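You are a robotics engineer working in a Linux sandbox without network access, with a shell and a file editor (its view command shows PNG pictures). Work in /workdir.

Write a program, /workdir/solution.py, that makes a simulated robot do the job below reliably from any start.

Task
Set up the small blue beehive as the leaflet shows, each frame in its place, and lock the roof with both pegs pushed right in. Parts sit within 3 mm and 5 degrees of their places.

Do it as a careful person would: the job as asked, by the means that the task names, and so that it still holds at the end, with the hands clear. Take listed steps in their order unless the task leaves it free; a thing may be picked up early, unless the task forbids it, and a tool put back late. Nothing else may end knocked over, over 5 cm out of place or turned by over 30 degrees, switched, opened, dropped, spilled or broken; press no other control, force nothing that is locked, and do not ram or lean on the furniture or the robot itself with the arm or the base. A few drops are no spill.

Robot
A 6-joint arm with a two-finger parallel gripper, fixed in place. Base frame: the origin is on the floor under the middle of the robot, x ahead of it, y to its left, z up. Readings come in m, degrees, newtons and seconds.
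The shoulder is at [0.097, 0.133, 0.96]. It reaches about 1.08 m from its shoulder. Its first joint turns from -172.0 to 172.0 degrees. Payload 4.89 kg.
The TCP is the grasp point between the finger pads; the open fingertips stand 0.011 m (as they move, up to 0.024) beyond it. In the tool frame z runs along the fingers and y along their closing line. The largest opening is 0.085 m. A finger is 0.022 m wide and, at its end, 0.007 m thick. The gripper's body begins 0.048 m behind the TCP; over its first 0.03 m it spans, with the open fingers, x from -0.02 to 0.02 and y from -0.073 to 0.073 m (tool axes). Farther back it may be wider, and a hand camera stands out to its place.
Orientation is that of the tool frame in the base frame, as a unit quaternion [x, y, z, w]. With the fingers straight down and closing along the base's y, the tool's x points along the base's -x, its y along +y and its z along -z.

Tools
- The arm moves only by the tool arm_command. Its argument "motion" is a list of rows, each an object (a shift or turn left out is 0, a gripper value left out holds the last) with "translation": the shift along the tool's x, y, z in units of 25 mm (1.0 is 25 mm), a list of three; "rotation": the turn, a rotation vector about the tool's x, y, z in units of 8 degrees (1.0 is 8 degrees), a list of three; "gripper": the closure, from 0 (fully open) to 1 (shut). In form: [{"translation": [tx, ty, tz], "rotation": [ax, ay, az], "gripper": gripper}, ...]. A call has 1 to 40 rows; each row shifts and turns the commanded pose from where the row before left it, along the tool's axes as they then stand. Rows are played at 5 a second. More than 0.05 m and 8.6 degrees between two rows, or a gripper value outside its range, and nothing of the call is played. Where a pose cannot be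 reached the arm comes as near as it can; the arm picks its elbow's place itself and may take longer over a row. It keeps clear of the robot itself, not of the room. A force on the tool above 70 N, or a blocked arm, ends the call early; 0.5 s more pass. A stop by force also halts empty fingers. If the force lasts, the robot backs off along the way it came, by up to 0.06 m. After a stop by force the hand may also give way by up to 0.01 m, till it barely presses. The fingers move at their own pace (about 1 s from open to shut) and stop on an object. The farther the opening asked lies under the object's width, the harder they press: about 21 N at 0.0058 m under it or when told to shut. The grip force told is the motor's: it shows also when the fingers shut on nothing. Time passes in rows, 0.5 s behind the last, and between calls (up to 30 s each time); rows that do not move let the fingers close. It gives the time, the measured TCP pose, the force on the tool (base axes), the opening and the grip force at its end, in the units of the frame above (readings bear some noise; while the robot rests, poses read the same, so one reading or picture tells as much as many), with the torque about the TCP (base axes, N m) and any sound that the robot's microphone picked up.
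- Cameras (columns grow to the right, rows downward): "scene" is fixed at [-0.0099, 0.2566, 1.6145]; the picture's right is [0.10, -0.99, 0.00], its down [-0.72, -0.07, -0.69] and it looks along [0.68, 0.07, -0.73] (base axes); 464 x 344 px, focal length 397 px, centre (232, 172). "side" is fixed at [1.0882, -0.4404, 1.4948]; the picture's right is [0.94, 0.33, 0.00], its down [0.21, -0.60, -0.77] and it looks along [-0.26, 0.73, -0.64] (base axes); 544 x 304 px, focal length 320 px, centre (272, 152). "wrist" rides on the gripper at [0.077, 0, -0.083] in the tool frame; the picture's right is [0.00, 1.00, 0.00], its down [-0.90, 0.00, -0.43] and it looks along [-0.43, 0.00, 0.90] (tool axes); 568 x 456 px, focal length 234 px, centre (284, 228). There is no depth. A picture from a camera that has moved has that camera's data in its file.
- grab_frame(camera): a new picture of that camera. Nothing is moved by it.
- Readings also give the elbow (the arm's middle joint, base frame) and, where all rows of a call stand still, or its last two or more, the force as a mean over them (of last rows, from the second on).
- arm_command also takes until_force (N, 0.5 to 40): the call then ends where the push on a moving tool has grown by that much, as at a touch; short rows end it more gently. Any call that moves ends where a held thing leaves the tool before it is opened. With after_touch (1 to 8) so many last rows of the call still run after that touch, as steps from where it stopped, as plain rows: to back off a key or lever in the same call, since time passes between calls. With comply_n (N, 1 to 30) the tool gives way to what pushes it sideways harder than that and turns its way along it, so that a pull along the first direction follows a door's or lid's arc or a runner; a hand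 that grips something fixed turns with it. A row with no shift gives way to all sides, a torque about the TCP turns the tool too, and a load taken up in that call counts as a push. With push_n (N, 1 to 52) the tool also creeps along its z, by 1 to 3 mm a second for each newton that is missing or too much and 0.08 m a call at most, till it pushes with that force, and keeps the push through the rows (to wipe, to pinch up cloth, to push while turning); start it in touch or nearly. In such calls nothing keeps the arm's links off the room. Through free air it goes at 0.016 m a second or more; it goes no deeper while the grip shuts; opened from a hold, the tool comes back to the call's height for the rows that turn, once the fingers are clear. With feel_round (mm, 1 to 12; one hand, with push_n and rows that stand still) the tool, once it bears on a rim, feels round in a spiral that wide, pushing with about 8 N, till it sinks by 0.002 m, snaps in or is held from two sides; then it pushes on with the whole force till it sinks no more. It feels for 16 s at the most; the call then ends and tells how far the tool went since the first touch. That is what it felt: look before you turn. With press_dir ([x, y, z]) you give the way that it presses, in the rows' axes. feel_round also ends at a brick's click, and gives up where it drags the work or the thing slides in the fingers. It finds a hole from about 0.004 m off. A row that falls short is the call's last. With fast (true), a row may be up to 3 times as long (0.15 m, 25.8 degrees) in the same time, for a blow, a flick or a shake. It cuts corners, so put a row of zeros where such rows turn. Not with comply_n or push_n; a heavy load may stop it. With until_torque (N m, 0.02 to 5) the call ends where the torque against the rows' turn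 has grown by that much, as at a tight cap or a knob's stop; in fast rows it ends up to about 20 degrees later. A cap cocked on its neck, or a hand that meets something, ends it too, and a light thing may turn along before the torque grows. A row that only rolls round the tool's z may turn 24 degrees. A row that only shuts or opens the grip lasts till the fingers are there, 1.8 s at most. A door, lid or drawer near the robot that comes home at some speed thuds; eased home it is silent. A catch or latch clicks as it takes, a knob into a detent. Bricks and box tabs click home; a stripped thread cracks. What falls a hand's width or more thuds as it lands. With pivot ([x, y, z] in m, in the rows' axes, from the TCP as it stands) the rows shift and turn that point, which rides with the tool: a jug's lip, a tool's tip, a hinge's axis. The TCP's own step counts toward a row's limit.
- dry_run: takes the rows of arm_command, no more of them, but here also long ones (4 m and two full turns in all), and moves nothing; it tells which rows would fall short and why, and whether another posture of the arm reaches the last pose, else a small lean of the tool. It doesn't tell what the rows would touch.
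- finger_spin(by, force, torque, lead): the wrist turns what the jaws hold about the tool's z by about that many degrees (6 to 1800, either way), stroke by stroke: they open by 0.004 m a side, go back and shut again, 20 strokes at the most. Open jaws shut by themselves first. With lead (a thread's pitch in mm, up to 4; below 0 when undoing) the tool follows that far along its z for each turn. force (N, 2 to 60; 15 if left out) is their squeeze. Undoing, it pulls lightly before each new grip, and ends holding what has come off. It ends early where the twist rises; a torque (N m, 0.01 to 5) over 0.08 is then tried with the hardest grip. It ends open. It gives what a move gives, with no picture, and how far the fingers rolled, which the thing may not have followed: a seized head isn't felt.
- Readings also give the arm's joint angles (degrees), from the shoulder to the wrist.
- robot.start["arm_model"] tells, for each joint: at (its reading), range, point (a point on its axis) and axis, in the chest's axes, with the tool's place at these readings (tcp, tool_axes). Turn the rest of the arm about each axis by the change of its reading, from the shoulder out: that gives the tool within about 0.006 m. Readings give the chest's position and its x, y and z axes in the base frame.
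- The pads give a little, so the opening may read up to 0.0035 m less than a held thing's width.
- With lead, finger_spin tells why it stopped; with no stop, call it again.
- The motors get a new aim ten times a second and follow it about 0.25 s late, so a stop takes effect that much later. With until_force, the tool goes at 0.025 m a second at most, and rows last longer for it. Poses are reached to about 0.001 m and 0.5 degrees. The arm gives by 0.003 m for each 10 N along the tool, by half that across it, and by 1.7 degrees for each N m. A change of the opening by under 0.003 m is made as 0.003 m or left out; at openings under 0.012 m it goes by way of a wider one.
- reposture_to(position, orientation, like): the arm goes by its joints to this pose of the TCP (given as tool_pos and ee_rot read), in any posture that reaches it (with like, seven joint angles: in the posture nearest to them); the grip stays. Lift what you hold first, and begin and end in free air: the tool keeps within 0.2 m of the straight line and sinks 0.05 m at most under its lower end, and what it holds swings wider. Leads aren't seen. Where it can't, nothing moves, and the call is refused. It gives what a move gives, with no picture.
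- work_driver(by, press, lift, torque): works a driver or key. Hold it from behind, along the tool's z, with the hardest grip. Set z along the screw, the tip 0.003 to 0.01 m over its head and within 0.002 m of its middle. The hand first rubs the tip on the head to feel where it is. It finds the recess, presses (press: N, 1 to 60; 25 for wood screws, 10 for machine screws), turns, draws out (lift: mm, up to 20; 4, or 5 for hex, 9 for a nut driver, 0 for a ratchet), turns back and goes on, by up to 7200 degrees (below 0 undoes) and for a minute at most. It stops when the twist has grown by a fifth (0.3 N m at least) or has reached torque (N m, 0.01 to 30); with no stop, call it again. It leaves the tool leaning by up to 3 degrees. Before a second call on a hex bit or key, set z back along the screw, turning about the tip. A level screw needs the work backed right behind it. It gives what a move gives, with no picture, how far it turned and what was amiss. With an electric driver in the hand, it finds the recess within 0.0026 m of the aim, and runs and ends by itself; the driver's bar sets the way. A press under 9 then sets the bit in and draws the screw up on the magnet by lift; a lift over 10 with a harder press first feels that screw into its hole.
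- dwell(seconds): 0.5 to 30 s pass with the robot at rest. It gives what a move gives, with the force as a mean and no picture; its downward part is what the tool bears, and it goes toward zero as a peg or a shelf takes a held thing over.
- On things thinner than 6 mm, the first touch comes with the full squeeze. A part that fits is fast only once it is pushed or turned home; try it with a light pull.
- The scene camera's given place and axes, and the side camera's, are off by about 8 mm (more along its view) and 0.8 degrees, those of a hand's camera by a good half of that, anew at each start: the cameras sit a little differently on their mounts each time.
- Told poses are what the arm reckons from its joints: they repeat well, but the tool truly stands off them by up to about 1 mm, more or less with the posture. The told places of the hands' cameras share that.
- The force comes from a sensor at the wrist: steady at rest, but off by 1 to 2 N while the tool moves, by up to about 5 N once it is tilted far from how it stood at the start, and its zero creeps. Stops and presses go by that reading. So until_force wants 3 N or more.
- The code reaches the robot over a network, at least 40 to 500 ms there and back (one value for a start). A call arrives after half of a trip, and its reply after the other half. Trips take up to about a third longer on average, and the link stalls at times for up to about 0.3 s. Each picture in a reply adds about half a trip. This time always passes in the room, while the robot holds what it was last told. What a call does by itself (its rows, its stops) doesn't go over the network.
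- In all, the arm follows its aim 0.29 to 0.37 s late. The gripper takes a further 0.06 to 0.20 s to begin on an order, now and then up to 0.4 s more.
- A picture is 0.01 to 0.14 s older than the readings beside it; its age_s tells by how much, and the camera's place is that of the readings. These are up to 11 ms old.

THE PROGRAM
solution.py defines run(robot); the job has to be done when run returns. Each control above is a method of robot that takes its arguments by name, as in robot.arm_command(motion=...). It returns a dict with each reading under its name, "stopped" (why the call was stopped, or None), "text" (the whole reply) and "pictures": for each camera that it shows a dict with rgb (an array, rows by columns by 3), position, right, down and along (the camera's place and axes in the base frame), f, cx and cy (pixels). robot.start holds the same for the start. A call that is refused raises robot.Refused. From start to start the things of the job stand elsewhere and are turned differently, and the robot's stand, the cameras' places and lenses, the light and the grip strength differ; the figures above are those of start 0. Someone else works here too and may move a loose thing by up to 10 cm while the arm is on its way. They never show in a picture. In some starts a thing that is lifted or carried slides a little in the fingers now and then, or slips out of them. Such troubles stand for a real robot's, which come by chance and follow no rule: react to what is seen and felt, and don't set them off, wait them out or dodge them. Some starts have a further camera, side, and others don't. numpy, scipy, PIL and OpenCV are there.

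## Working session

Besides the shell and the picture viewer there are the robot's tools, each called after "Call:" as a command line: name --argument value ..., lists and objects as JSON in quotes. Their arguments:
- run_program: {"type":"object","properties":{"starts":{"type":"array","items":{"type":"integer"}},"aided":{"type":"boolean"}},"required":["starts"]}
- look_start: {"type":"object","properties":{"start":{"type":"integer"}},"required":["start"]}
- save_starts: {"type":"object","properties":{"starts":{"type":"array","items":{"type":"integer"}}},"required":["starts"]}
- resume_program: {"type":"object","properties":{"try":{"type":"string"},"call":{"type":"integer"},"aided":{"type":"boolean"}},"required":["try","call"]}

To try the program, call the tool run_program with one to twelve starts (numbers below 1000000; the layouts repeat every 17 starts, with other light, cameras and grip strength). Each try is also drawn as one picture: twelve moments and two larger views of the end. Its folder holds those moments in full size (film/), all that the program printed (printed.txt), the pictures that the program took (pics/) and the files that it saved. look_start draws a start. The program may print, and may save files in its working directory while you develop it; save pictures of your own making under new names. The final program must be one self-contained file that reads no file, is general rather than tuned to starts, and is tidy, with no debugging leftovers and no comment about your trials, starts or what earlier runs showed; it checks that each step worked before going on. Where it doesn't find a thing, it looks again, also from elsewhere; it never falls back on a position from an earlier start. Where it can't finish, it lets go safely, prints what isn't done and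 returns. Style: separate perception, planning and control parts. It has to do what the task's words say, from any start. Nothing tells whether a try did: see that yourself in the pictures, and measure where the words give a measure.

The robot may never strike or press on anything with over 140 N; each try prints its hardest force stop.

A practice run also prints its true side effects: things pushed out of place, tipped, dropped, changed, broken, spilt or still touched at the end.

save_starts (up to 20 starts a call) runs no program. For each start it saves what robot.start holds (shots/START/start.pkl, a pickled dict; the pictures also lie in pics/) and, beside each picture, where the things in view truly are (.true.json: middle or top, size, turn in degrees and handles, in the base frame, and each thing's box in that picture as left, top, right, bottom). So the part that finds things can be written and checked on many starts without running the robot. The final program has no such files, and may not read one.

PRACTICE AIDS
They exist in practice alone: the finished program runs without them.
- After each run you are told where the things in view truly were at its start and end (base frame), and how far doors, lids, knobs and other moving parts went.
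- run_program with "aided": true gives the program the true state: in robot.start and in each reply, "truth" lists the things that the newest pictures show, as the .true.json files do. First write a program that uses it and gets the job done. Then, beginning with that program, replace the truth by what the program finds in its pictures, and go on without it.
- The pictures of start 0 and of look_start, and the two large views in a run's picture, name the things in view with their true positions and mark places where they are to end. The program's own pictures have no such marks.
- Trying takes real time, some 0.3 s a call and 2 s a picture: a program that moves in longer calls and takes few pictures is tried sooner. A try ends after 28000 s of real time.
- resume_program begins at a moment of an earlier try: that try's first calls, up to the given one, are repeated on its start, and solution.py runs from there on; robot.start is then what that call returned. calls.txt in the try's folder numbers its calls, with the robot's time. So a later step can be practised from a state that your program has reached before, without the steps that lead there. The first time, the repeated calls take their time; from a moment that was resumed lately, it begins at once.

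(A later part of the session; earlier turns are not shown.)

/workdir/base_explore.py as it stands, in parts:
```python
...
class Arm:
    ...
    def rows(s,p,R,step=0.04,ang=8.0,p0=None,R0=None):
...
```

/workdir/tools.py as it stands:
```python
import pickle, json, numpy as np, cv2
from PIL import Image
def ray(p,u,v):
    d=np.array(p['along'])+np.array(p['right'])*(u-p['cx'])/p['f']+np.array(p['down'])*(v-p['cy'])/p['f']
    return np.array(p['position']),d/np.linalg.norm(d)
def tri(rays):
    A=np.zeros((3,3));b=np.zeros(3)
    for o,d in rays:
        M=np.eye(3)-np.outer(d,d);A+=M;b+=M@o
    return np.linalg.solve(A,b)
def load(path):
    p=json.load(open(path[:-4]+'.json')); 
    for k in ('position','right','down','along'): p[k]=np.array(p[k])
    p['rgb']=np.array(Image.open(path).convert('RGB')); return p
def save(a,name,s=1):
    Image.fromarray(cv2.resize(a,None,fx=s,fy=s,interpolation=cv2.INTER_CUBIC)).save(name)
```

Call:
run_program --starts '[10]'

```text
start 10: the program ran to its end; ended at 59 s after 59 calls; force stops 0; side effects: none; picture: runs/006_start10/film.png
truly, at the start (base frame, m): red-marked honey frame middle [0.289, 0.623, 0.806], turned -45.0 degrees; pale wax frame middle [0.387, 0.525, 0.806], turned -45.0 degrees; pale wax frame middle [0.257, 0.656, 0.806], turned -45.0 degrees; red-marked honey frame middle [0.354, 0.558, 0.806], turned -45.0 degrees; frame feeder middle [0.322, 0.59, 0.806], turned -45.0 degrees; entrance gate middle [0.607, 0.065, 0.778], turned -45.0 degrees; crown board middle [0.201, 0.463, 0.766], turned -45.0 degrees; queen cage middle [0.719, 0.015, 0.779], turned -131.0 degrees; cork bung middle [0.617, 0.139, 0.763], turned -95.0 degrees; hive roof middle [0.752, 0.219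, 0.811], turned -62.0 degrees; roof peg middle [0.459, 0.2, 0.76], turned -137.0 degrees; roof peg middle [0.552, 0.187, 0.76], turned 144.0 degrees; hive body middle [0.483, 0.363, 0.81], turned -45.0 degrees; hive board middle [0.456, 0.336, 0.791], turned -45.0 degrees
truly, at the end (base frame, m): red-marked honey frame middle [0.289, 0.623, 0.806], turned -45.0 degrees; pale wax frame middle [0.387, 0.525, 0.806], turned -45.0 degrees; pale wax frame middle [0.257, 0.656, 0.806], turned -45.0 degrees; red-marked honey frame middle [0.354, 0.558, 0.806], turned -45.0 degrees; frame feeder middle [0.322, 0.59, 0.806], turned -45.0 degrees; entrance gate middle [0.607, 0.065, 0.778], turned -45.0 degrees; crown board middle [0.201, 0.463, 0.766], turned -45.0 degrees; queen cage middle [0.719, 0.015, 0.779], turned -131.0 degrees; cork bung middle [0.617, 0.139, 0.763], turned -95.0 degrees; hive roof middle [0.752, 0.219, 0.811], turned -62.0 degrees; roof peg middle [0.459, 0.2, 0.76], turned -137.0 degrees; roof peg middle [0.552, 0.187, 0.76], turned 144.0 degrees; hive body middle [0.483, 0.363, 0.81], turned -45.0 degrees; hive board middle [0.456, 0.336, 0.791], turned -45.0 degrees
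1.0, 0.0, 0.0] [0.8, -0.1, -0.8] 0.0851 0.1 None
roll 32.8 [0.3534, 0.3341, 1.0413] [0.59, 0.807, -0.001, -0.001] [0.6, 0.4, -0.4] 0.0851 0.0 None
roll 34.1 [0.3533, 0.3341, 1.0413] [-0.003, 1.0, 0.0, 0.001] [0.3, 0.0, -0.2] 0.0851 0.0 None
{'stopped': None, 'text': 'would fall short: row 1 (row 1: joint 3 at its end (1 is at the shoulder); short by 0.249 m and 0.0 degrees; no clear posture reaches the last pose from here)', 'would fall short': 'row 1 (row 1: joint 3 at its end (1 is at the shoulder); short by 0.249 m and 0.0 degrees; no clear posture reaches the last pose from here)', 'pictures': {}}
go err [ 0.1 -0.5  0. ] [0.06 0.15 0.33] None [21.6, -6.7, 0.0, 117.6, 110.9, 90.1, -23.0] []
go err [-0.5  0.8  0. ] [-0.3   0.12  0.08] None [20.5, 7.5, 0.0, 134.5, 141.8, 89.8, -24.4] []
g0 38.6 [0.3834, 0.2648, 0.83] [-0.382, 0.924, 0.002, -0.001] [0.6, 1.0, -0.2] 0.0851 0.1 None
g0.2 40.0 [0.3834, 0.2648, 0.83] [-0.382, 0.924, 0.002, -0.001] [0.6, 0.5, -0.3] 0.0683 0.0 None
g0.4 41.5 [0.3834, 0.2648, 0.83] [-0.382, 0.924, 0.002, -0.001] [0.6, 0.6, -0.2] 0.0512 0.1 None
g0.5 42.7 [0.3834, 0.2648, 0.83] [-0.382, 0.924, 0.002, -0.001] [0.6, 0.8, -0.4] 0.0423 0.0 None
g0.6 43.7 [0.3834, 0.2648, 0.83] [-0.382, 0.924, 0.002, -0.001] [0.5, 0.5, 0.0] 0.0344 0.1 None
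g0.7 45.1 [0.3834, 0.2648, 0.83] [-0.382, 0.924, 0.002, -0.001] [0.6, 0.7, -0.2] 0.0252 0.0 None
g0.8 46.3 [0.3834, 0.2648, 0.83] [-0.382, 0.924, 0.002, -0.001] [0.6, 0.6, -0.5] 0.0171 0.0 None
g0.9 47.5 [0.3834, 0.2648, 0.83] [-0.382, 0.924, 0.002, -0.001] [0.5, 0.6, -0.3] 0.0084 0.0 None
g1.0 48.9 [0.3834, 0.2648, 0.83] [-0.382, 0.924, 0.002, -0.001] [0.7, 0.6, -0.3] 0.0 34.1 None
g0.8 50.3 [0.3834, 0.2648, 0.83] [-0.382, 0.924, 0.002, -0.001] [0.4, 0.7, -0.2] 0.0168 0.0 None
g0.5 52.0 [0.3834, 0.2648, 0.83] [-0.382, 0.924, 0.002, -0.001] [0.2, 0.8, -0.3] 0.0428 0.2 None
g0.0 53.5 [0.3834, 0.2648, 0.83] [-0.382, 0.924, 0.002, -0.001] [0.5, 0.8, -0.4] 0.0848 0.0 None
taken {'position': array([0.3293, 0.2107, 0.913 ]), 'right': array([-0.7061,  0.7081,  0.0039]), 'down': array([0.6403, 0.6362, 0.4304]), 'along': array([ 0.3022,  0.3063, -0.9027]), 'f': 234.0, 'cx': 284.0, 'cy': 228.0, 'age_s': 0.075} 
go err [-0.5 -0.3 -0.1] [ 0.34 -0.23  0.08] None [20.6, -9.9, 0.0, 120.4, 110.8, 90.2, -24.3] []
go err [ 195.3  -91.8 -115.8] [ -0.    -0.12 -26.35] None [39.8, -19.0, 0.0, 114.2, 95.4, 90.1, 13.4] []
go err [ 195.8  -91.8 -116. ] [-0.09 -0.09 63.65] None [39.7, -18.9, 0.0, 114.2, 95.3, 89.9, 13.2] []
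```

```bash
cd /workdir; cat runs/006_start10/printed.txt | cut -c1-420
```

```text
start 0.0 [0.3523, 0.5299, 1.0562] [0.0, 1.0, 0.0, 0.0] [0.0, 0.0, 0.0] 0.0851 0.0 None
y-200 1.6 [0.3525, 0.3294, 1.0562] [0.0, 1.0, 0.003, 0.0] [0.5, 0.5, 0.8] 0.0851 0.0 None
dict_keys(['stopped', 'text', 'clock', 'tool_pos', 'ee_rot', 'force', 'moment', 'gripper_width', 'gripper_force', 'joint angles', 'elbow', "joints allow a turn about the tool's z of", 'chest position', 'chest axes', 'pictures'])
clock: 1.6
tool_pos: [0.3525, 0.3294, 1.0562]
ee_rot: [0.0, 1.0, 0.003, 0.0]
force: [0.5, 0.5, 0.8]
moment: [-0.1, 0.08, 0.0]
gripper_width: 0.0851
gripper_force: 0.0
joint angles: [30.6, -8.7, 0.0, 110.8, 102.2, 89.8, 30.6]
elbow: [0.0009, -0.0269, 1.3801]
joints allow a turn about the tool's z of: [140.0, -200.0]
chest position: [-0.0001, 0.0, 0.9598]
chest axes: [[1.0, 0.0, 0.0], [0.0, 1.0, 0.0001], [0.0, -0.0001, 1.0]]
dwell 2.7 [0.3523, 0.3302, 1.0562] [0.0, 1.0, 0.0, 0.0] [0.3, 0.4, 0.2] 0.0851 0.2 None
dwell 3.8 [0.3523, 0.3302, 1.0563] [0.0, 1.0, 0.0, 0.0] [0.3, 0.4, -0.1] 0.0851 0.0 None
zero 4.7 [0.3523, 0.3302, 1.0562] [0.0, 1.0, 0.0, 0.0] [0.4, 0.5, 0.2] 0.0851 0.1 None
zero 6.0 [0.3523, 0.3302, 1.0563] [0.0, 1.0, 0.0, 0.0] [0.2, 0.6, 0.0] 0.0851 0.0 None
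x+0.3 6.8 [0.3523, 0.3302, 1.0562] [0.0, 1.0, 0.0, 0.0] [0.4, 0.6, 0.1] 0.0851 0.1 None
x+0.3 7.7 [0.3532, 0.33, 1.0562] [0.0, 1.0, 0.0, 0.0] [0.4, 0.5, -0.4] 0.0851 0.0 None
x+0.3 8.6 [0.3532, 0.33, 1.0562] [0.0, 1.0, 0.0, 0.0] [0.2, 0.1, 0.0] 0.0851 0.0 None
x+0.3 9.5 [0.3532, 0.33, 1.0562] [0.0, 1.0, 0.0, 0.0] [0.2, 0.1, -0.4] 0.0851 0.2 None
y+1 10.3 [0.3535, 0.3311, 1.0564] [0.0, 1.0, 0.0, 0.0] [0.4, 0.0, -0.6] 0.0851 0.1 None
y+1 11.2 [0.3534, 0.3321, 1.0563] [0.0, 1.0, 0.0, 0.0] [0.2, 0.7, -0.6] 0.0851 0.0 None
y+1 12.1 [0.3533, 0.3331, 1.0564] [0.0, 1.0, 0.0, 0.0] [0.4, 0.3, -1.0] 0.0851 0.1 None
y+1 13.0 [0.3534, 0.3342, 1.0561] [0.0, 1.0, 0.0, 0.0] [0.2, 0.1, -1.0] 0.0851 0.0 None
z-5 13.8 [0.3532, 0.3341, 1.0508] [0.0, 1.0, 0.0, 0.0] [0.2, -0.1, -0.6] 0.0851 0.0 None
z-5 14.7 [0.3535, 0.3341, 1.0464] [0.0, 1.0, 0.0, 0.0] [0.2, 0.0, 0.3] 0.0851 0.1 None
z-5 15.6 [0.3535, 0.334, 1.0415] [0.0, 1.0, 0.0, 0.0] [0.2, -0.1, 0.2] 0.0851 0.1 None
y+100 17.2 [0.3534, 0.4344, 1.0411] [0.0, 1.0, 0.0, 0.0] [0.3, -0.4, 0.3] 0.0851 0.0 None
y-100 18.7 [0.3537, 0.3341, 1.0413] [0.0, 1.0, 0.002, 0.0] [0.4, 0.4, -0.2] 0.0851 0.0 None
y+100 20.2 [0.3534, 0.4341, 1.0412] [0.0, 1.0, -0.001, 0.0] [0.0, -0.1, 0.1] 0.0851 0.1 None
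y-100 21.6 [0.3531, 0.334, 1.041] [0.0, 1.0, 0.002, 0.0] [0.3, 0.6, -0.5] 0.0851 0.1 None
y+100 23.1 [0.353, 0.434, 1.0406] [0.0, 1.0, -0.001, 0.0] [0.3, 0.0, -0.1] 0.0851 0.1 None
y-100 24.6 [0.3535, 0.3339, 1.0411] [0.0, 1.0, 0.002, 0.0] [-0.3, 0.3, -0.3] 0.0851 0.1 None
y+100z 26.4 [0.3537, 0.4342, 1.0413] [0.0, 1.0, 0.0, 0.0] [0.5, 0.1, -0.3] 0.0851 0.1 None
y-100z 28.3 [0.3534, 0.3341, 1.0411] [0.0, 1.0, 0.0, 0.0] [0.3, 0.8, 0.1] 0.0851 0.0 None
uf 30.2 [0.3536, 0.3342, 1.011] [0.0, 1.0, 0.0, 0.0] [0.3, 0.4, 0.1] 0.0851 0.1 None
up 31.5 [0.3533, 0.3341, 1.041] [0.0, 1.0, 0.0, 0.0] [0.8, -0.1, -0.8] 0.0851 0.1 None
roll 32.8 [0.3534, 0.3341, 1.0413] [0.59, 0.807, -0.001, -0.001] [0.6, 0.4, -0.4] 0.0851 0.0 None
roll 34.1 [0.3533, 0.3341, 1.0413] [-0.003, 1.0, 0.0, 0.001] [0.3, 0.0, -0.2] 0.0851 0.0 None
{'stopped': None, 'text': 'would fall short: row 1 (row 1: joint 3 at its end (1 is at the shoulder); short by 0.249 m and 0.0 degrees; no clear posture reaches the last pose from here)', 'would fall short': 'row 1 (row 1: joint 3 at its end (1 is at the shoulder); short by 0.249 m and 0.0 degrees; no clear posture reaches the last pose from here)', 'pictures': {}}
go err [ 0.1 -0.5  0. ] [0.06 0.15 0.33] None [21.6, -6.7, 0.0, 117.6, 110.9, 90.1, -23.0] []
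go err [-0.5  0.8  0. ] [-0.3   0.12  0.08] None [20.5, 7.5, 0.0, 134.5, 141.8, 89.8, -24.4] []
g0 38.6 [0.3834, 0.2648, 0.83] [-0.382, 0.924, 0.002, -0.001] [0.6, 1.0, -0.2] 0.0851 0.1 None
g0.2 40.0 [0.3834, 0.2648, 0.83] [-0.382, 0.924, 0.002, -0.001] [0.6, 0.5, -0.3] 0.0683 0.0 None
g0.4 41.5 [0.3834, 0.2648, 0.83] [-0.382, 0.924, 0.002, -0.001] [0.6, 0.6, -0.2] 0.0512 0.1 None
g0.5 42.7 [0.3834, 0.2648, 0.83] [-0.382, 0.924, 0.002, -0.001] [0.6, 0.8, -0.4] 0.0423 0.0 None
g0.6 43.7 [0.3834, 0.2648, 0.83] [-0.382, 0.924, 0.002, -0.001] [0.5, 0.5, 0.0] 0.0344 0.1 None
g0.7 45.1 [0.3834, 0.2648, 0.83] [-0.382, 0.924, 0.002, -0.001] [0.6, 0.7, -0.2] 0.0252 0.0 None
g0.8 46.3 [0.3834, 0.2648, 0.83] [-0.382, 0.924, 0.002, -0.001] [0.6, 0.6, -0.5] 0.0171 0.0 None
g0.9 47.5 [0.3834, 0.2648, 0.83] [-0.382, 0.924, 0.002, -0.001] [0.5, 0.6, -0.3] 0.0084 0.0 None
g1.0 48.9 [0.3834, 0.2648, 0.83] [-0.382, 0.924, 0.002, -0.001] [0.7, 0.6, -0.3] 0.0 34.1 None
g0.8 50.3 [0.3834, 0.2648, 0.83] [-0.382, 0.924, 0.002, -0.001] [0.4, 0.7, -0.2] 0.0168 0.0 None
g0.5 52.0 [0.3834, 0.2648, 0.83] [-0.382, 0.924, 0.002, -0.001] [0.2, 0.8, -0.3] 0.0428 0.2 None
g0.0 53.5 [0.3834, 0.2648, 0.83] [-0.382, 0.924, 0.002, -0.001] [0.5, 0.8, -0.4] 0.0848 0.0 None
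taken {'position': array([0.3293, 0.2107, 0.913 ]), 'right': array([-0.7061,  0.7081,  0.0039]), 'down': array([0.6403, 0.6362, 0.4304]), 'along': array([ 0.3022,  0.3063, -0.9027]), 'f': 234.0, 'cx': 284.0, 'cy': 228.0, 'age_s': 0.075} 
go err [-0.5 -0.3 -0.1] [ 0.34 -0.23  0.08] None [20.6, -9.9, 0.0, 120.4, 110.8, 90.2, -24.3] []
go err [ 195.3  -91.8 -115.8] [ -0.    -0.12 -26.35] None [39.8, -19.0, 0.0, 114.2, 95.4, 90.1, 13.4] []
go err [ 195.8  -91.8 -116. ] [-0.09 -0.09 63.65] None [39.7, -18.9, 0.0, 114.2, 95.3, 89.9, 13.2] []
```

```bash
cd /workdir; python3 -c "
from tools import *
from scipy.spatial.transform import Rotation as Rot
np.set_printoptions(precision=5,suppress=True,linewidth=150)
o=[];a=[]
for i in range(17):
    s=pickle.load(open(f'shots/{i}/start.pkl','rb'))
    w=s['pictures']['wrist']; m=s['arm_model']
    C=np.array(s['chest axes']).T
    R=C@np.array(m['tool_axes']).T
    o.append(R.T@(w['position']-s['tool_pos'])); a.append(R.T@w['along'])
    if i<3: print(m)
print(np.mean(o,0),np.std(o,0),np.mean(a,0),np.std(a,0))
import glob
f=sorted(glob.glob('runs/006_start10/pics/*wrist.png'))[1:]
ims=[np.array(Image.open(x).convert('RGB'))[200:] for x in f]
save(np.vstack([np.hstack(ims[0:3]),np.hstack(ims[3:6]),np.hstack([ims[6],ims[7],ims[8]])]),'v/g.png',1.1)
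print(f)
"; cat runs/006_start10/pics/0*_wrist.json | tail -c 400
```

```text
{'at': [-15.71, 1.2, 0.0, 95.41, 96.62, 89.99, -15.78], 'range': [[-170.0, 170.0], [-95.0, 112.0], [0.0, 0.0], [2.0, 164.0], [-66.0, 273.0], [-170.0, 170.0], [-175.0, 175.0]], 'point': [[0.06, 0.0, 0.0], [0.0974, 0.1328, 0.0], [0.0974, 0.1328, 0.0], [0.0705, 0.0043, 0.4249], [0.4453, -0.1011, 0.3798], [0.4797, 0.0211, 0.3798], [0.576, -0.0059, 0.2798]], 'axis': [[0.0, 0.0, 1.0], [0.2708, 0.9626, 0.0], [0.0, 0.0, 0.0], [0.2708, 0.9626, 0.0], [-0.2708, -0.9626, 0.0], [-0.9626, 0.2708, -0.0002], [0.0002, 0.0002, -1.0]], 'slides': [False, False, False, False, False, False, False], 'tcp': [0.576, -0.0059, 0.1377], 'tool_axes': [[-1.0, -0.0011, -0.0002], [-0.0011, 1.0, 0.0002], [0.0002, 0.0002, -1.0]]}
{'at': [-8.47, -6.18, 0.0, 103.55, 97.48, 89.97, -8.53], 'range': [[-170.0, 170.0], [-95.0, 112.0], [0.0, 0.0], [2.0, 164.0], [-66.0, 273.0], [-170.0, 170.0], [-175.0, 175.0]], 'point': [[0.06, 0.0, 0.0], [0.0803, 0.1365, 0.0], [0.0803, 0.1365, 0.0], [0.0158, 0.0137, 0.4225], [0.4003, -0.0436, 0.3723], [0.419, 0.082, 0.3723], [0.5181, 0.0673, 0.2725]], 'axis': [[0.0, 0.0, 1.0], [0.1474, 0.9891, 0.0], [0.0, 0.0, 0.0], [0.1474, 0.9891, 0.0], [-0.1474, -0.9891, 0.0], [-0.9891, 0.1474, -0.002], [0.0021, 0.0002, -1.0]], 'slides': [False, False, False, False, False, False, False], 'tcp': [0.5184, 0.0673, 0.1304], 'tool_axes': [[-1.0, -0.001, -0.0021], [-0.001, 1.0, 0.0002], [0.0021, 0.0002, -1.0]]}
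{'at': [5.07, -0.05, 0.0, 99.9, 99.84, 90.0, 5.05], 'range': [[-170.0, 170.0], [-95.0, 112.0], [0.0, 0.0], [2.0, 164.0], [-66.0, 273.0], [-170.0, 170.0], [-175.0, 175.0]], 'point': [[0.06, 0.0, 0.0], [0.0478, 0.1375, 0.0], [0.0478, 0.1375, 0.0], [0.059, 0.0069, 0.425], [0.4437, 0.0411, 0.3579], [0.4325, 0.1676, 0.3579], [0.5321, 0.1764, 0.2579]], 'axis': [[0.0, 0.0, 1.0], [-0.0883, 0.9961, 0.0], [0.0, 0.0, 0.0], [-0.0883, 0.9961, 0.0], [0.0883, -0.9961, 0.0], [-0.9961, -0.0883, 0.0003], [-0.0003, -0.0001, -1.0]], 'slides': [False, False, False, False, False, False, False], 'tcp': [0.5321, 0.1764, 0.1159], 'tool_axes': [[-1.0, -0.0003, 0.0003], [-0.0003, 1.0, -0.0001], [-0.0003, -0.0001, -1.0]]}
[ 0.07677 -0.00002 -0.0827 ] [0.00048 0.00028 0.00052] [-0.43019 -0.00003  0.90273] [0.00092 0.00085 0.00046]
['runs/006_start10/pics/039_wrist.png', 'runs/006_start10/pics/042_wrist.png', 'runs/006_start10/pics/044_wrist.png', 'runs/006_start10/pics/047_wrist.png', 'runs/006_start10/pics/050_wrist.png', 'runs/006_start10/pics/052_wrist.png', 'runs/006_start10/pics/054_wrist.png', 'runs/006_start10/pics/056_wrist.png', 'runs/006_start10/pics/059_wrist.png', 'runs/006_start10/pics/062_wrist.png']
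0.082}{"position": [0.3292, 0.2107, 0.913], "right": [-0.7061, 0.7081, 0.0039], "down": [0.6404, 0.6362, 0.4303], "along": [0.3022, 0.3063, -0.9027], "f": 234.0, "cx": 284.0, "cy": 228.0, "age_s": 0.082}{"position": [0.3293, 0.2107, 0.913], "right": [-0.7061, 0.7081, 0.0039], "down": [0.6403, 0.6362, 0.4304], "along": [0.3022, 0.3063, -0.9027], "f": 234.0, "cx": 284.0, "cy": 228.0, "age_s": 0.075}
```

View /workdir/v/g.png

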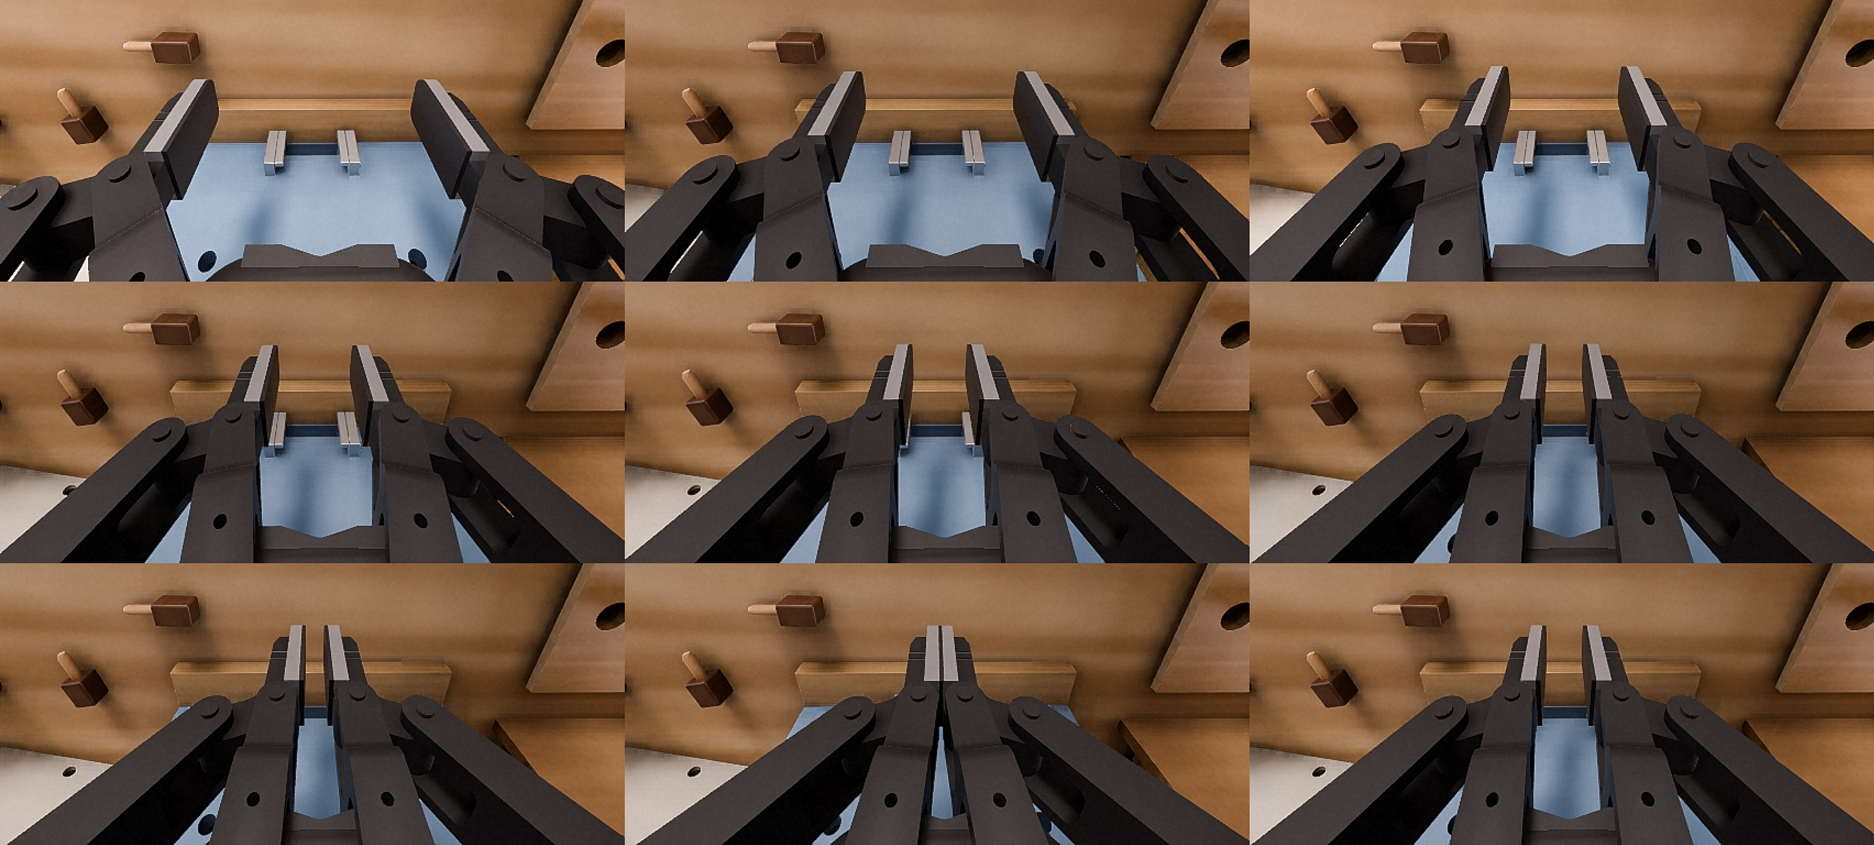

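```bash
mkdir -p /workdir/src; cd /workdir; cat > src/a_geometry.py <<'EOF'
"""Sets up the small beehive as its leaflet shows and locks the roof with two pegs.

Parts of the program:
  geometry    poses and convex solids
  shapes      the measures of the kit's parts and of the hand
  perception  finds the parts in pictures and fits their shapes to the edges seen
  planning    reach, clearance, and the choice of grips and viewpoints
  control     arm and gripper moves, each checked against the readings
  job         the leaflet's steps, in their order

Lengths are in metres, angles in degrees, and poses are 4 x 4 matrices.
"""
import itertools

import cv2
import numpy as np
from scipy import ndimage
from scipy.spatial import ConvexHull, cKDTree
from scipy.spatial.transform import Rotation

# ======================================================================================
# Geometry
# ======================================================================================

MM = 0.001
X, Y, Z = np.eye(3)


def unit(v):
    v = np.asarray(v, float)
    return v / np.maximum(np.linalg.norm(v, axis=-1, keepdims=True), 1e-12)


def pose(position=(0, 0, 0), rotation=None):
    out = np.eye(4)
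    out[:3, 3] = position
    if rotation is not None:
        out[:3, :3] = rotation
    return out


def shift(x=0.0, y=0.0, z=0.0):
    return pose((x, y, z))


def turn(axis, degrees):
    return pose(rotation=Rotation.from_rotvec(np.radians(degrees) * np.asarray(axis, float)).as_matrix())


def flat_pose(x, y, z, yaw):
    return shift(x, y, z) @ turn(Z, yaw)


def inverse(t):
    return pose(-t[:3, :3].T @ t[:3, 3], t[:3, :3].T)


def apply(t, points):
    return np.asarray(points, float) @ t[:3, :3].T + t[:3, 3]


def twist(six):
    """The pose for a shift (m) and a rotation vector (radians)."""
    return pose(six[:3], Rotation.from_rotvec(six[3:]).as_matrix())


def untwist(t):
    return np.concatenate([t[:3, 3], Rotation.from_matrix(t[:3, :3]).as_rotvec()])


def yaw_of(t):
    return np.degrees(np.arctan2(t[1, 0], t[0, 0]))


def wrap(degrees):
    return (degrees + 180.0) % 360.0 - 180.0


def gap(a, b):
    """Distance and angle between two poses."""
    d = untwist(inverse(a) @ b)
    return np.linalg.norm(d[:3]), np.degrees(np.linalg.norm(d[3:]))


def blend(a, b, share):
    """The pose a share of the way from a to b, by a straight shift and an even turn."""
    spin = Rotation.from_matrix(a[:3, :3].T @ b[:3, :3]).as_rotvec()
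    return pose(a[:3, 3] + share * (b[:3, 3] - a[:3, 3]),
                a[:3, :3] @ Rotation.from_rotvec(share * spin).as_matrix())


class Solid:
    """A convex body, kept as its corners and as the planes that bound it."""

    def __init__(self, corners):
        self.corners = np.asarray(corners, float)
        planes = ConvexHull(self.corners).equations
        self.planes = planes[np.unique(np.round(planes, 6), axis=0, return_index=True)[1]]
        self.middle = self.corners.mean(0)
        self.radius = np.linalg.norm(self.corners - self.middle, axis=1).max()

    def hides(self, eye, points, margin):
        """Which of the points lie behind the solid, grown by the margin, as seen from the eye."""
        start = self.planes[:, :3] @ eye + self.planes[:, 3] - margin
        rate = (points - eye) @ self.planes[:, :3].T
        rate[np.abs(rate) < 1e-12] = 1e-12
        cross = -start / rate
        enter = np.where(rate < 0, cross, 0.0).max(1)
        leave = np.where(rate > 0, cross, 1.0).min(1)
        return np.maximum(enter, 0.0) < np.minimum(leave, 1.0)

    def distance(self, points):
        """A lower bound of each point's distance from the solid; below zero inside it."""
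        return (points @ self.planes[:, :3].T + self.planes[:, 3]).max(-1)


def box(xs, ys, zs):
    """A solid box from its limits in millimetres."""
    return Solid(MM * np.array(list(itertools.product(xs, ys, zs)), float))


class Shape:
    """A rigid part as the camera meets it: points along its edges and the solids that hide things.

    All measures are given in millimetres, in the part's own frame.
    """

    CONVEX, CONCAVE, SMOOTH = range(3)

    def __init__(self, spacing):
        self.spacing = spacing
        self.solids = []
        self.rows = []
        self.tags = []

    def edge(self, a, b, normal, other, kind=CONVEX, tag=""):
        """A straight edge between the faces with these two outward normals."""
        a, b = np.array(a, float), np.array(b, float)
        length = np.linalg.norm(b - a)
        count = max(1, int(round(length / self.spacing)))
        for share in (np.arange(count) + 0.5) / count:
            self.rows.append([*(MM * (a + share * (b - a))), *unit(b - a), *unit(normal), *unit(other),
                              kind, len(self.tags)])
        self.tags.append(tag)

    def outline(self, corners, normal, tag=""):
        """The closed outline of a mark or a hole on a face."""
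        for a, b in zip(corners, np.roll(corners, -1, 0)):
            self.edge(a, b, normal, normal, tag=tag)

    def ring(self, centre, axis, radius, solid_side=False, tag=""):
        """A round edge on the face that the axis stands on."""
        axis = np.array(axis, float)
        u = unit(np.cross(axis, X if abs(axis[0]) < 0.9 else Y))
        v = np.cross(axis, u)
        count = max(24, int(2 * np.pi * radius / self.spacing))
        for angle in np.arange(count) * 2 * np.pi / count:
            out = np.cos(angle) * u + np.sin(angle) * v
            self.rows.append([*(MM * (np.array(centre) + radius * out)), *np.cross(axis, out), *axis,
                              *(out if solid_side else axis), self.CONVEX, len(self.tags)])
        self.tags.append(tag)

    def block(self, xs, ys, zs, skip=(), tag="", inset=0.0):
        """A box with its edges, but for those of the faces named in skip, such as "-z".

        The inset is the radius of rounded edges; they are then taken at the middle of the rounding.
        """
        limits = np.array([xs, ys, zs], float)
        self.solids.append(box(*(limits + 0.3 * inset * np.array([1, -1]))))
        for along in range(3):
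            i, j = (along + 1) % 3, (along + 2) % 3
            for si, sj in itertools.product((0, 1), repeat=2):
                if "-+"[si] + "xyz"[i] in skip or "-+"[sj] + "xyz"[j] in skip:
                    continue
                ni, nj = np.eye(3)[i] * (2 * si - 1), np.eye(3)[j] * (2 * sj - 1)
                ends = np.zeros((2, 3))
                ends[:, along] = limits[along] + inset * np.array([1, -1])
                ends[:, i], ends[:, j] = limits[i, si], limits[j, sj]
                self.edge(*(ends - 0.3 * inset * (ni + nj)), ni, nj, tag=tag)

    def rod(self, a, b, radius, rings=(True, True), tag=""):
        """A cylinder from a to b, with its contours and the round edges asked for at its ends."""
        a, b = np.array(a, float), np.array(b, float)
        axis = unit(b - a)
        u = unit(np.cross(axis, X if abs(axis[0]) < 0.9 else Y))
        v = np.cross(axis, u)

        def out(angle):
            return np.cos(angle) * u + np.sin(angle) * v

        step = 2 * np.pi / 36
        for angle in np.arange(36) * step:
            self.edge(a + radius * out(angle), b + radius * out(angle),
                      out(angle - step / 2), out(angle + step / 2), self.SMOOTH, tag)
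        for end, sign, wanted in zip((a, b), (-1, 1), rings):
            if wanted:
                self.ring(end, sign * axis, radius, True, tag)
        self.solids.append(Solid([MM * (end + radius * out(angle)) for end in (a, b)
                                  for angle in np.arange(12) * np.pi / 6]))

    def finish(self):
        table = np.array(self.rows).reshape(-1, 14)
        self.points, self.tangents, self.normals, self.others = np.split(table[:, :12], 4, axis=1)
        self.kinds, self.edges = table[:, 12].astype(int), table[:, 13].astype(int)
        self.point_tags = np.array(self.tags)[self.edges]
        return self

    def facing(self, eye):
        """Which edge points are turned towards an eye given in the part's frame."""
        sight = unit(eye - self.points)
        one = np.einsum("ij,ij->i", sight, self.normals)
        two = np.einsum("ij,ij->i", sight, self.others)
        return np.select([self.kinds == self.CONVEX, self.kinds == self.CONCAVE],
                         [np.maximum(one, two) > 0.05, np.minimum(one, two) > 0.05], one * two <= 0)


def hidden(eye, points, bodies, margin=-0.25 * MM):
    """Which points are hidden from the eye by any of the bodies, each a list of solids with a pose."""
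    out = np.zeros(len(points), bool)
    if len(points) == 0:
        return out
    for solids, at in bodies:
        back = inverse(at)
        local_eye, local = apply(back, eye), apply(back, points)
        rays = unit(local - local_eye)
        for solid in solids:
            to_middle = solid.middle - local_eye
            near = ~out & (to_middle @ to_middle - (rays @ to_middle) ** 2 < (solid.radius + abs(margin)) ** 2)
            if near.any():
                out[near] = solid.hides(local_eye, local[near], margin)
    return out
EOF
cat > dev.py <<'EOF'
import glob,os,json,pickle
from PIL import Image
def source(parts='abcdef'):
    return "\n\n".join(open(f).read() for f in sorted(glob.glob('/workdir/src/*.py')) if os.path.basename(f)[0] in parts)
def loadpic(path):
    import numpy as np
    p=json.load(open(path[:-4]+'.json'))
    for k in ('position','right','down','along'): p[k]=np.array(p[k])
    p['rgb']=np.array(Image.open(path).convert('RGB')); return p
def save(a,name,s=1):
    import cv2
    Image.fromarray(cv2.resize(a,None,fx=s,fy=s,interpolation=cv2.INTER_CUBIC) if s!=1 else a).save(name)
EOF
cat > m0.py <<'EOF'
# first rough look: plane-rectified pictures with a millimetre grid
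from dev import *
exec(source('a'))
def campose(p):
    R=np.column_stack([p['right'],p['down'],p['along']]); u,_,vt=np.linalg.svd(R); return pose(p['position'],u@vt)
def ortho(p,D,T,ur,vr,res=0.25,grid=10):
    # T: plane pose (x,y in plane); returns picture with +x right, +y up
    us=np.arange(ur[0],ur[1],res); vs=np.arange(vr[1],vr[0],-res)
    U,V=np.meshgrid(us,vs)
    P=apply(inverse(campose(p)@D)@T,np.stack([U*MM,V*MM,0*U],-1).reshape(-1,3))
    mx=(p['cx']-0.5+p['f']*P[:,0]/P[:,2]).reshape(U.shape).astype(np.float32); my=(p['cy']-0.5+p['f']*P[:,1]/P[:,2]).reshape(U.shape).astype(np.float32)
    im=cv2.remap(p['rgb'],mx,my,cv2.INTER_CUBIC)
    if grid:
        ov=im.copy()
        for u in np.arange(np.ceil(ur[0]/grid)*grid,ur[1],grid):
            x=int(round((u-ur[0])/res)); cv2.line(ov,(x,0),(x,im.shape[0]),(0,255,0),1)
        for v in np.arange(np.ceil(vr[0]/grid)*grid,vr[1],grid):
            y=int(round((vr[1]-v)/res)); cv2.line(ov,(0,y),(im.shape[1],y),(0,255,0),1)
        im=cv2.addWeighted(im,0.75,ov,0.25,0)
        for u in np.arange(np.ceil(ur[0]/grid)*grid,ur[1],grid):
            cv2.putText(im,f'{u:.0f}',(int((u-ur[0])/res)+2,10),0,0.35,(255,255,255),1)
        for v in np.arange(np.ceil(vr[0]/grid)*grid,vr[1],grid):
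            cv2.putText(im,f'{v:.0f}',(1,int((vr[1]-v)/res)-2),0,0.35,(255,255,255),1)
    return im
P=lambda n,run='005_start10': loadpic(f'runs/{run}/pics/{n:03d}_wrist.png')
HIVE=flat_pose(0.483,0.363,0.752,-45)@shift(0,0.0165,0)
if __name__=='__main__':
    ims=[ortho(P(n),np.eye(4),HIVE@shift(0,0,0.116),(-115,115),(-80,80),0.3) for n in (7,9,23,30)]
    save(np.vstack([np.hstack(ims[:2]),np.hstack(ims[2:])]),'v/o.png')
EOF
python3 m0.py
```

```text
(no output)
```

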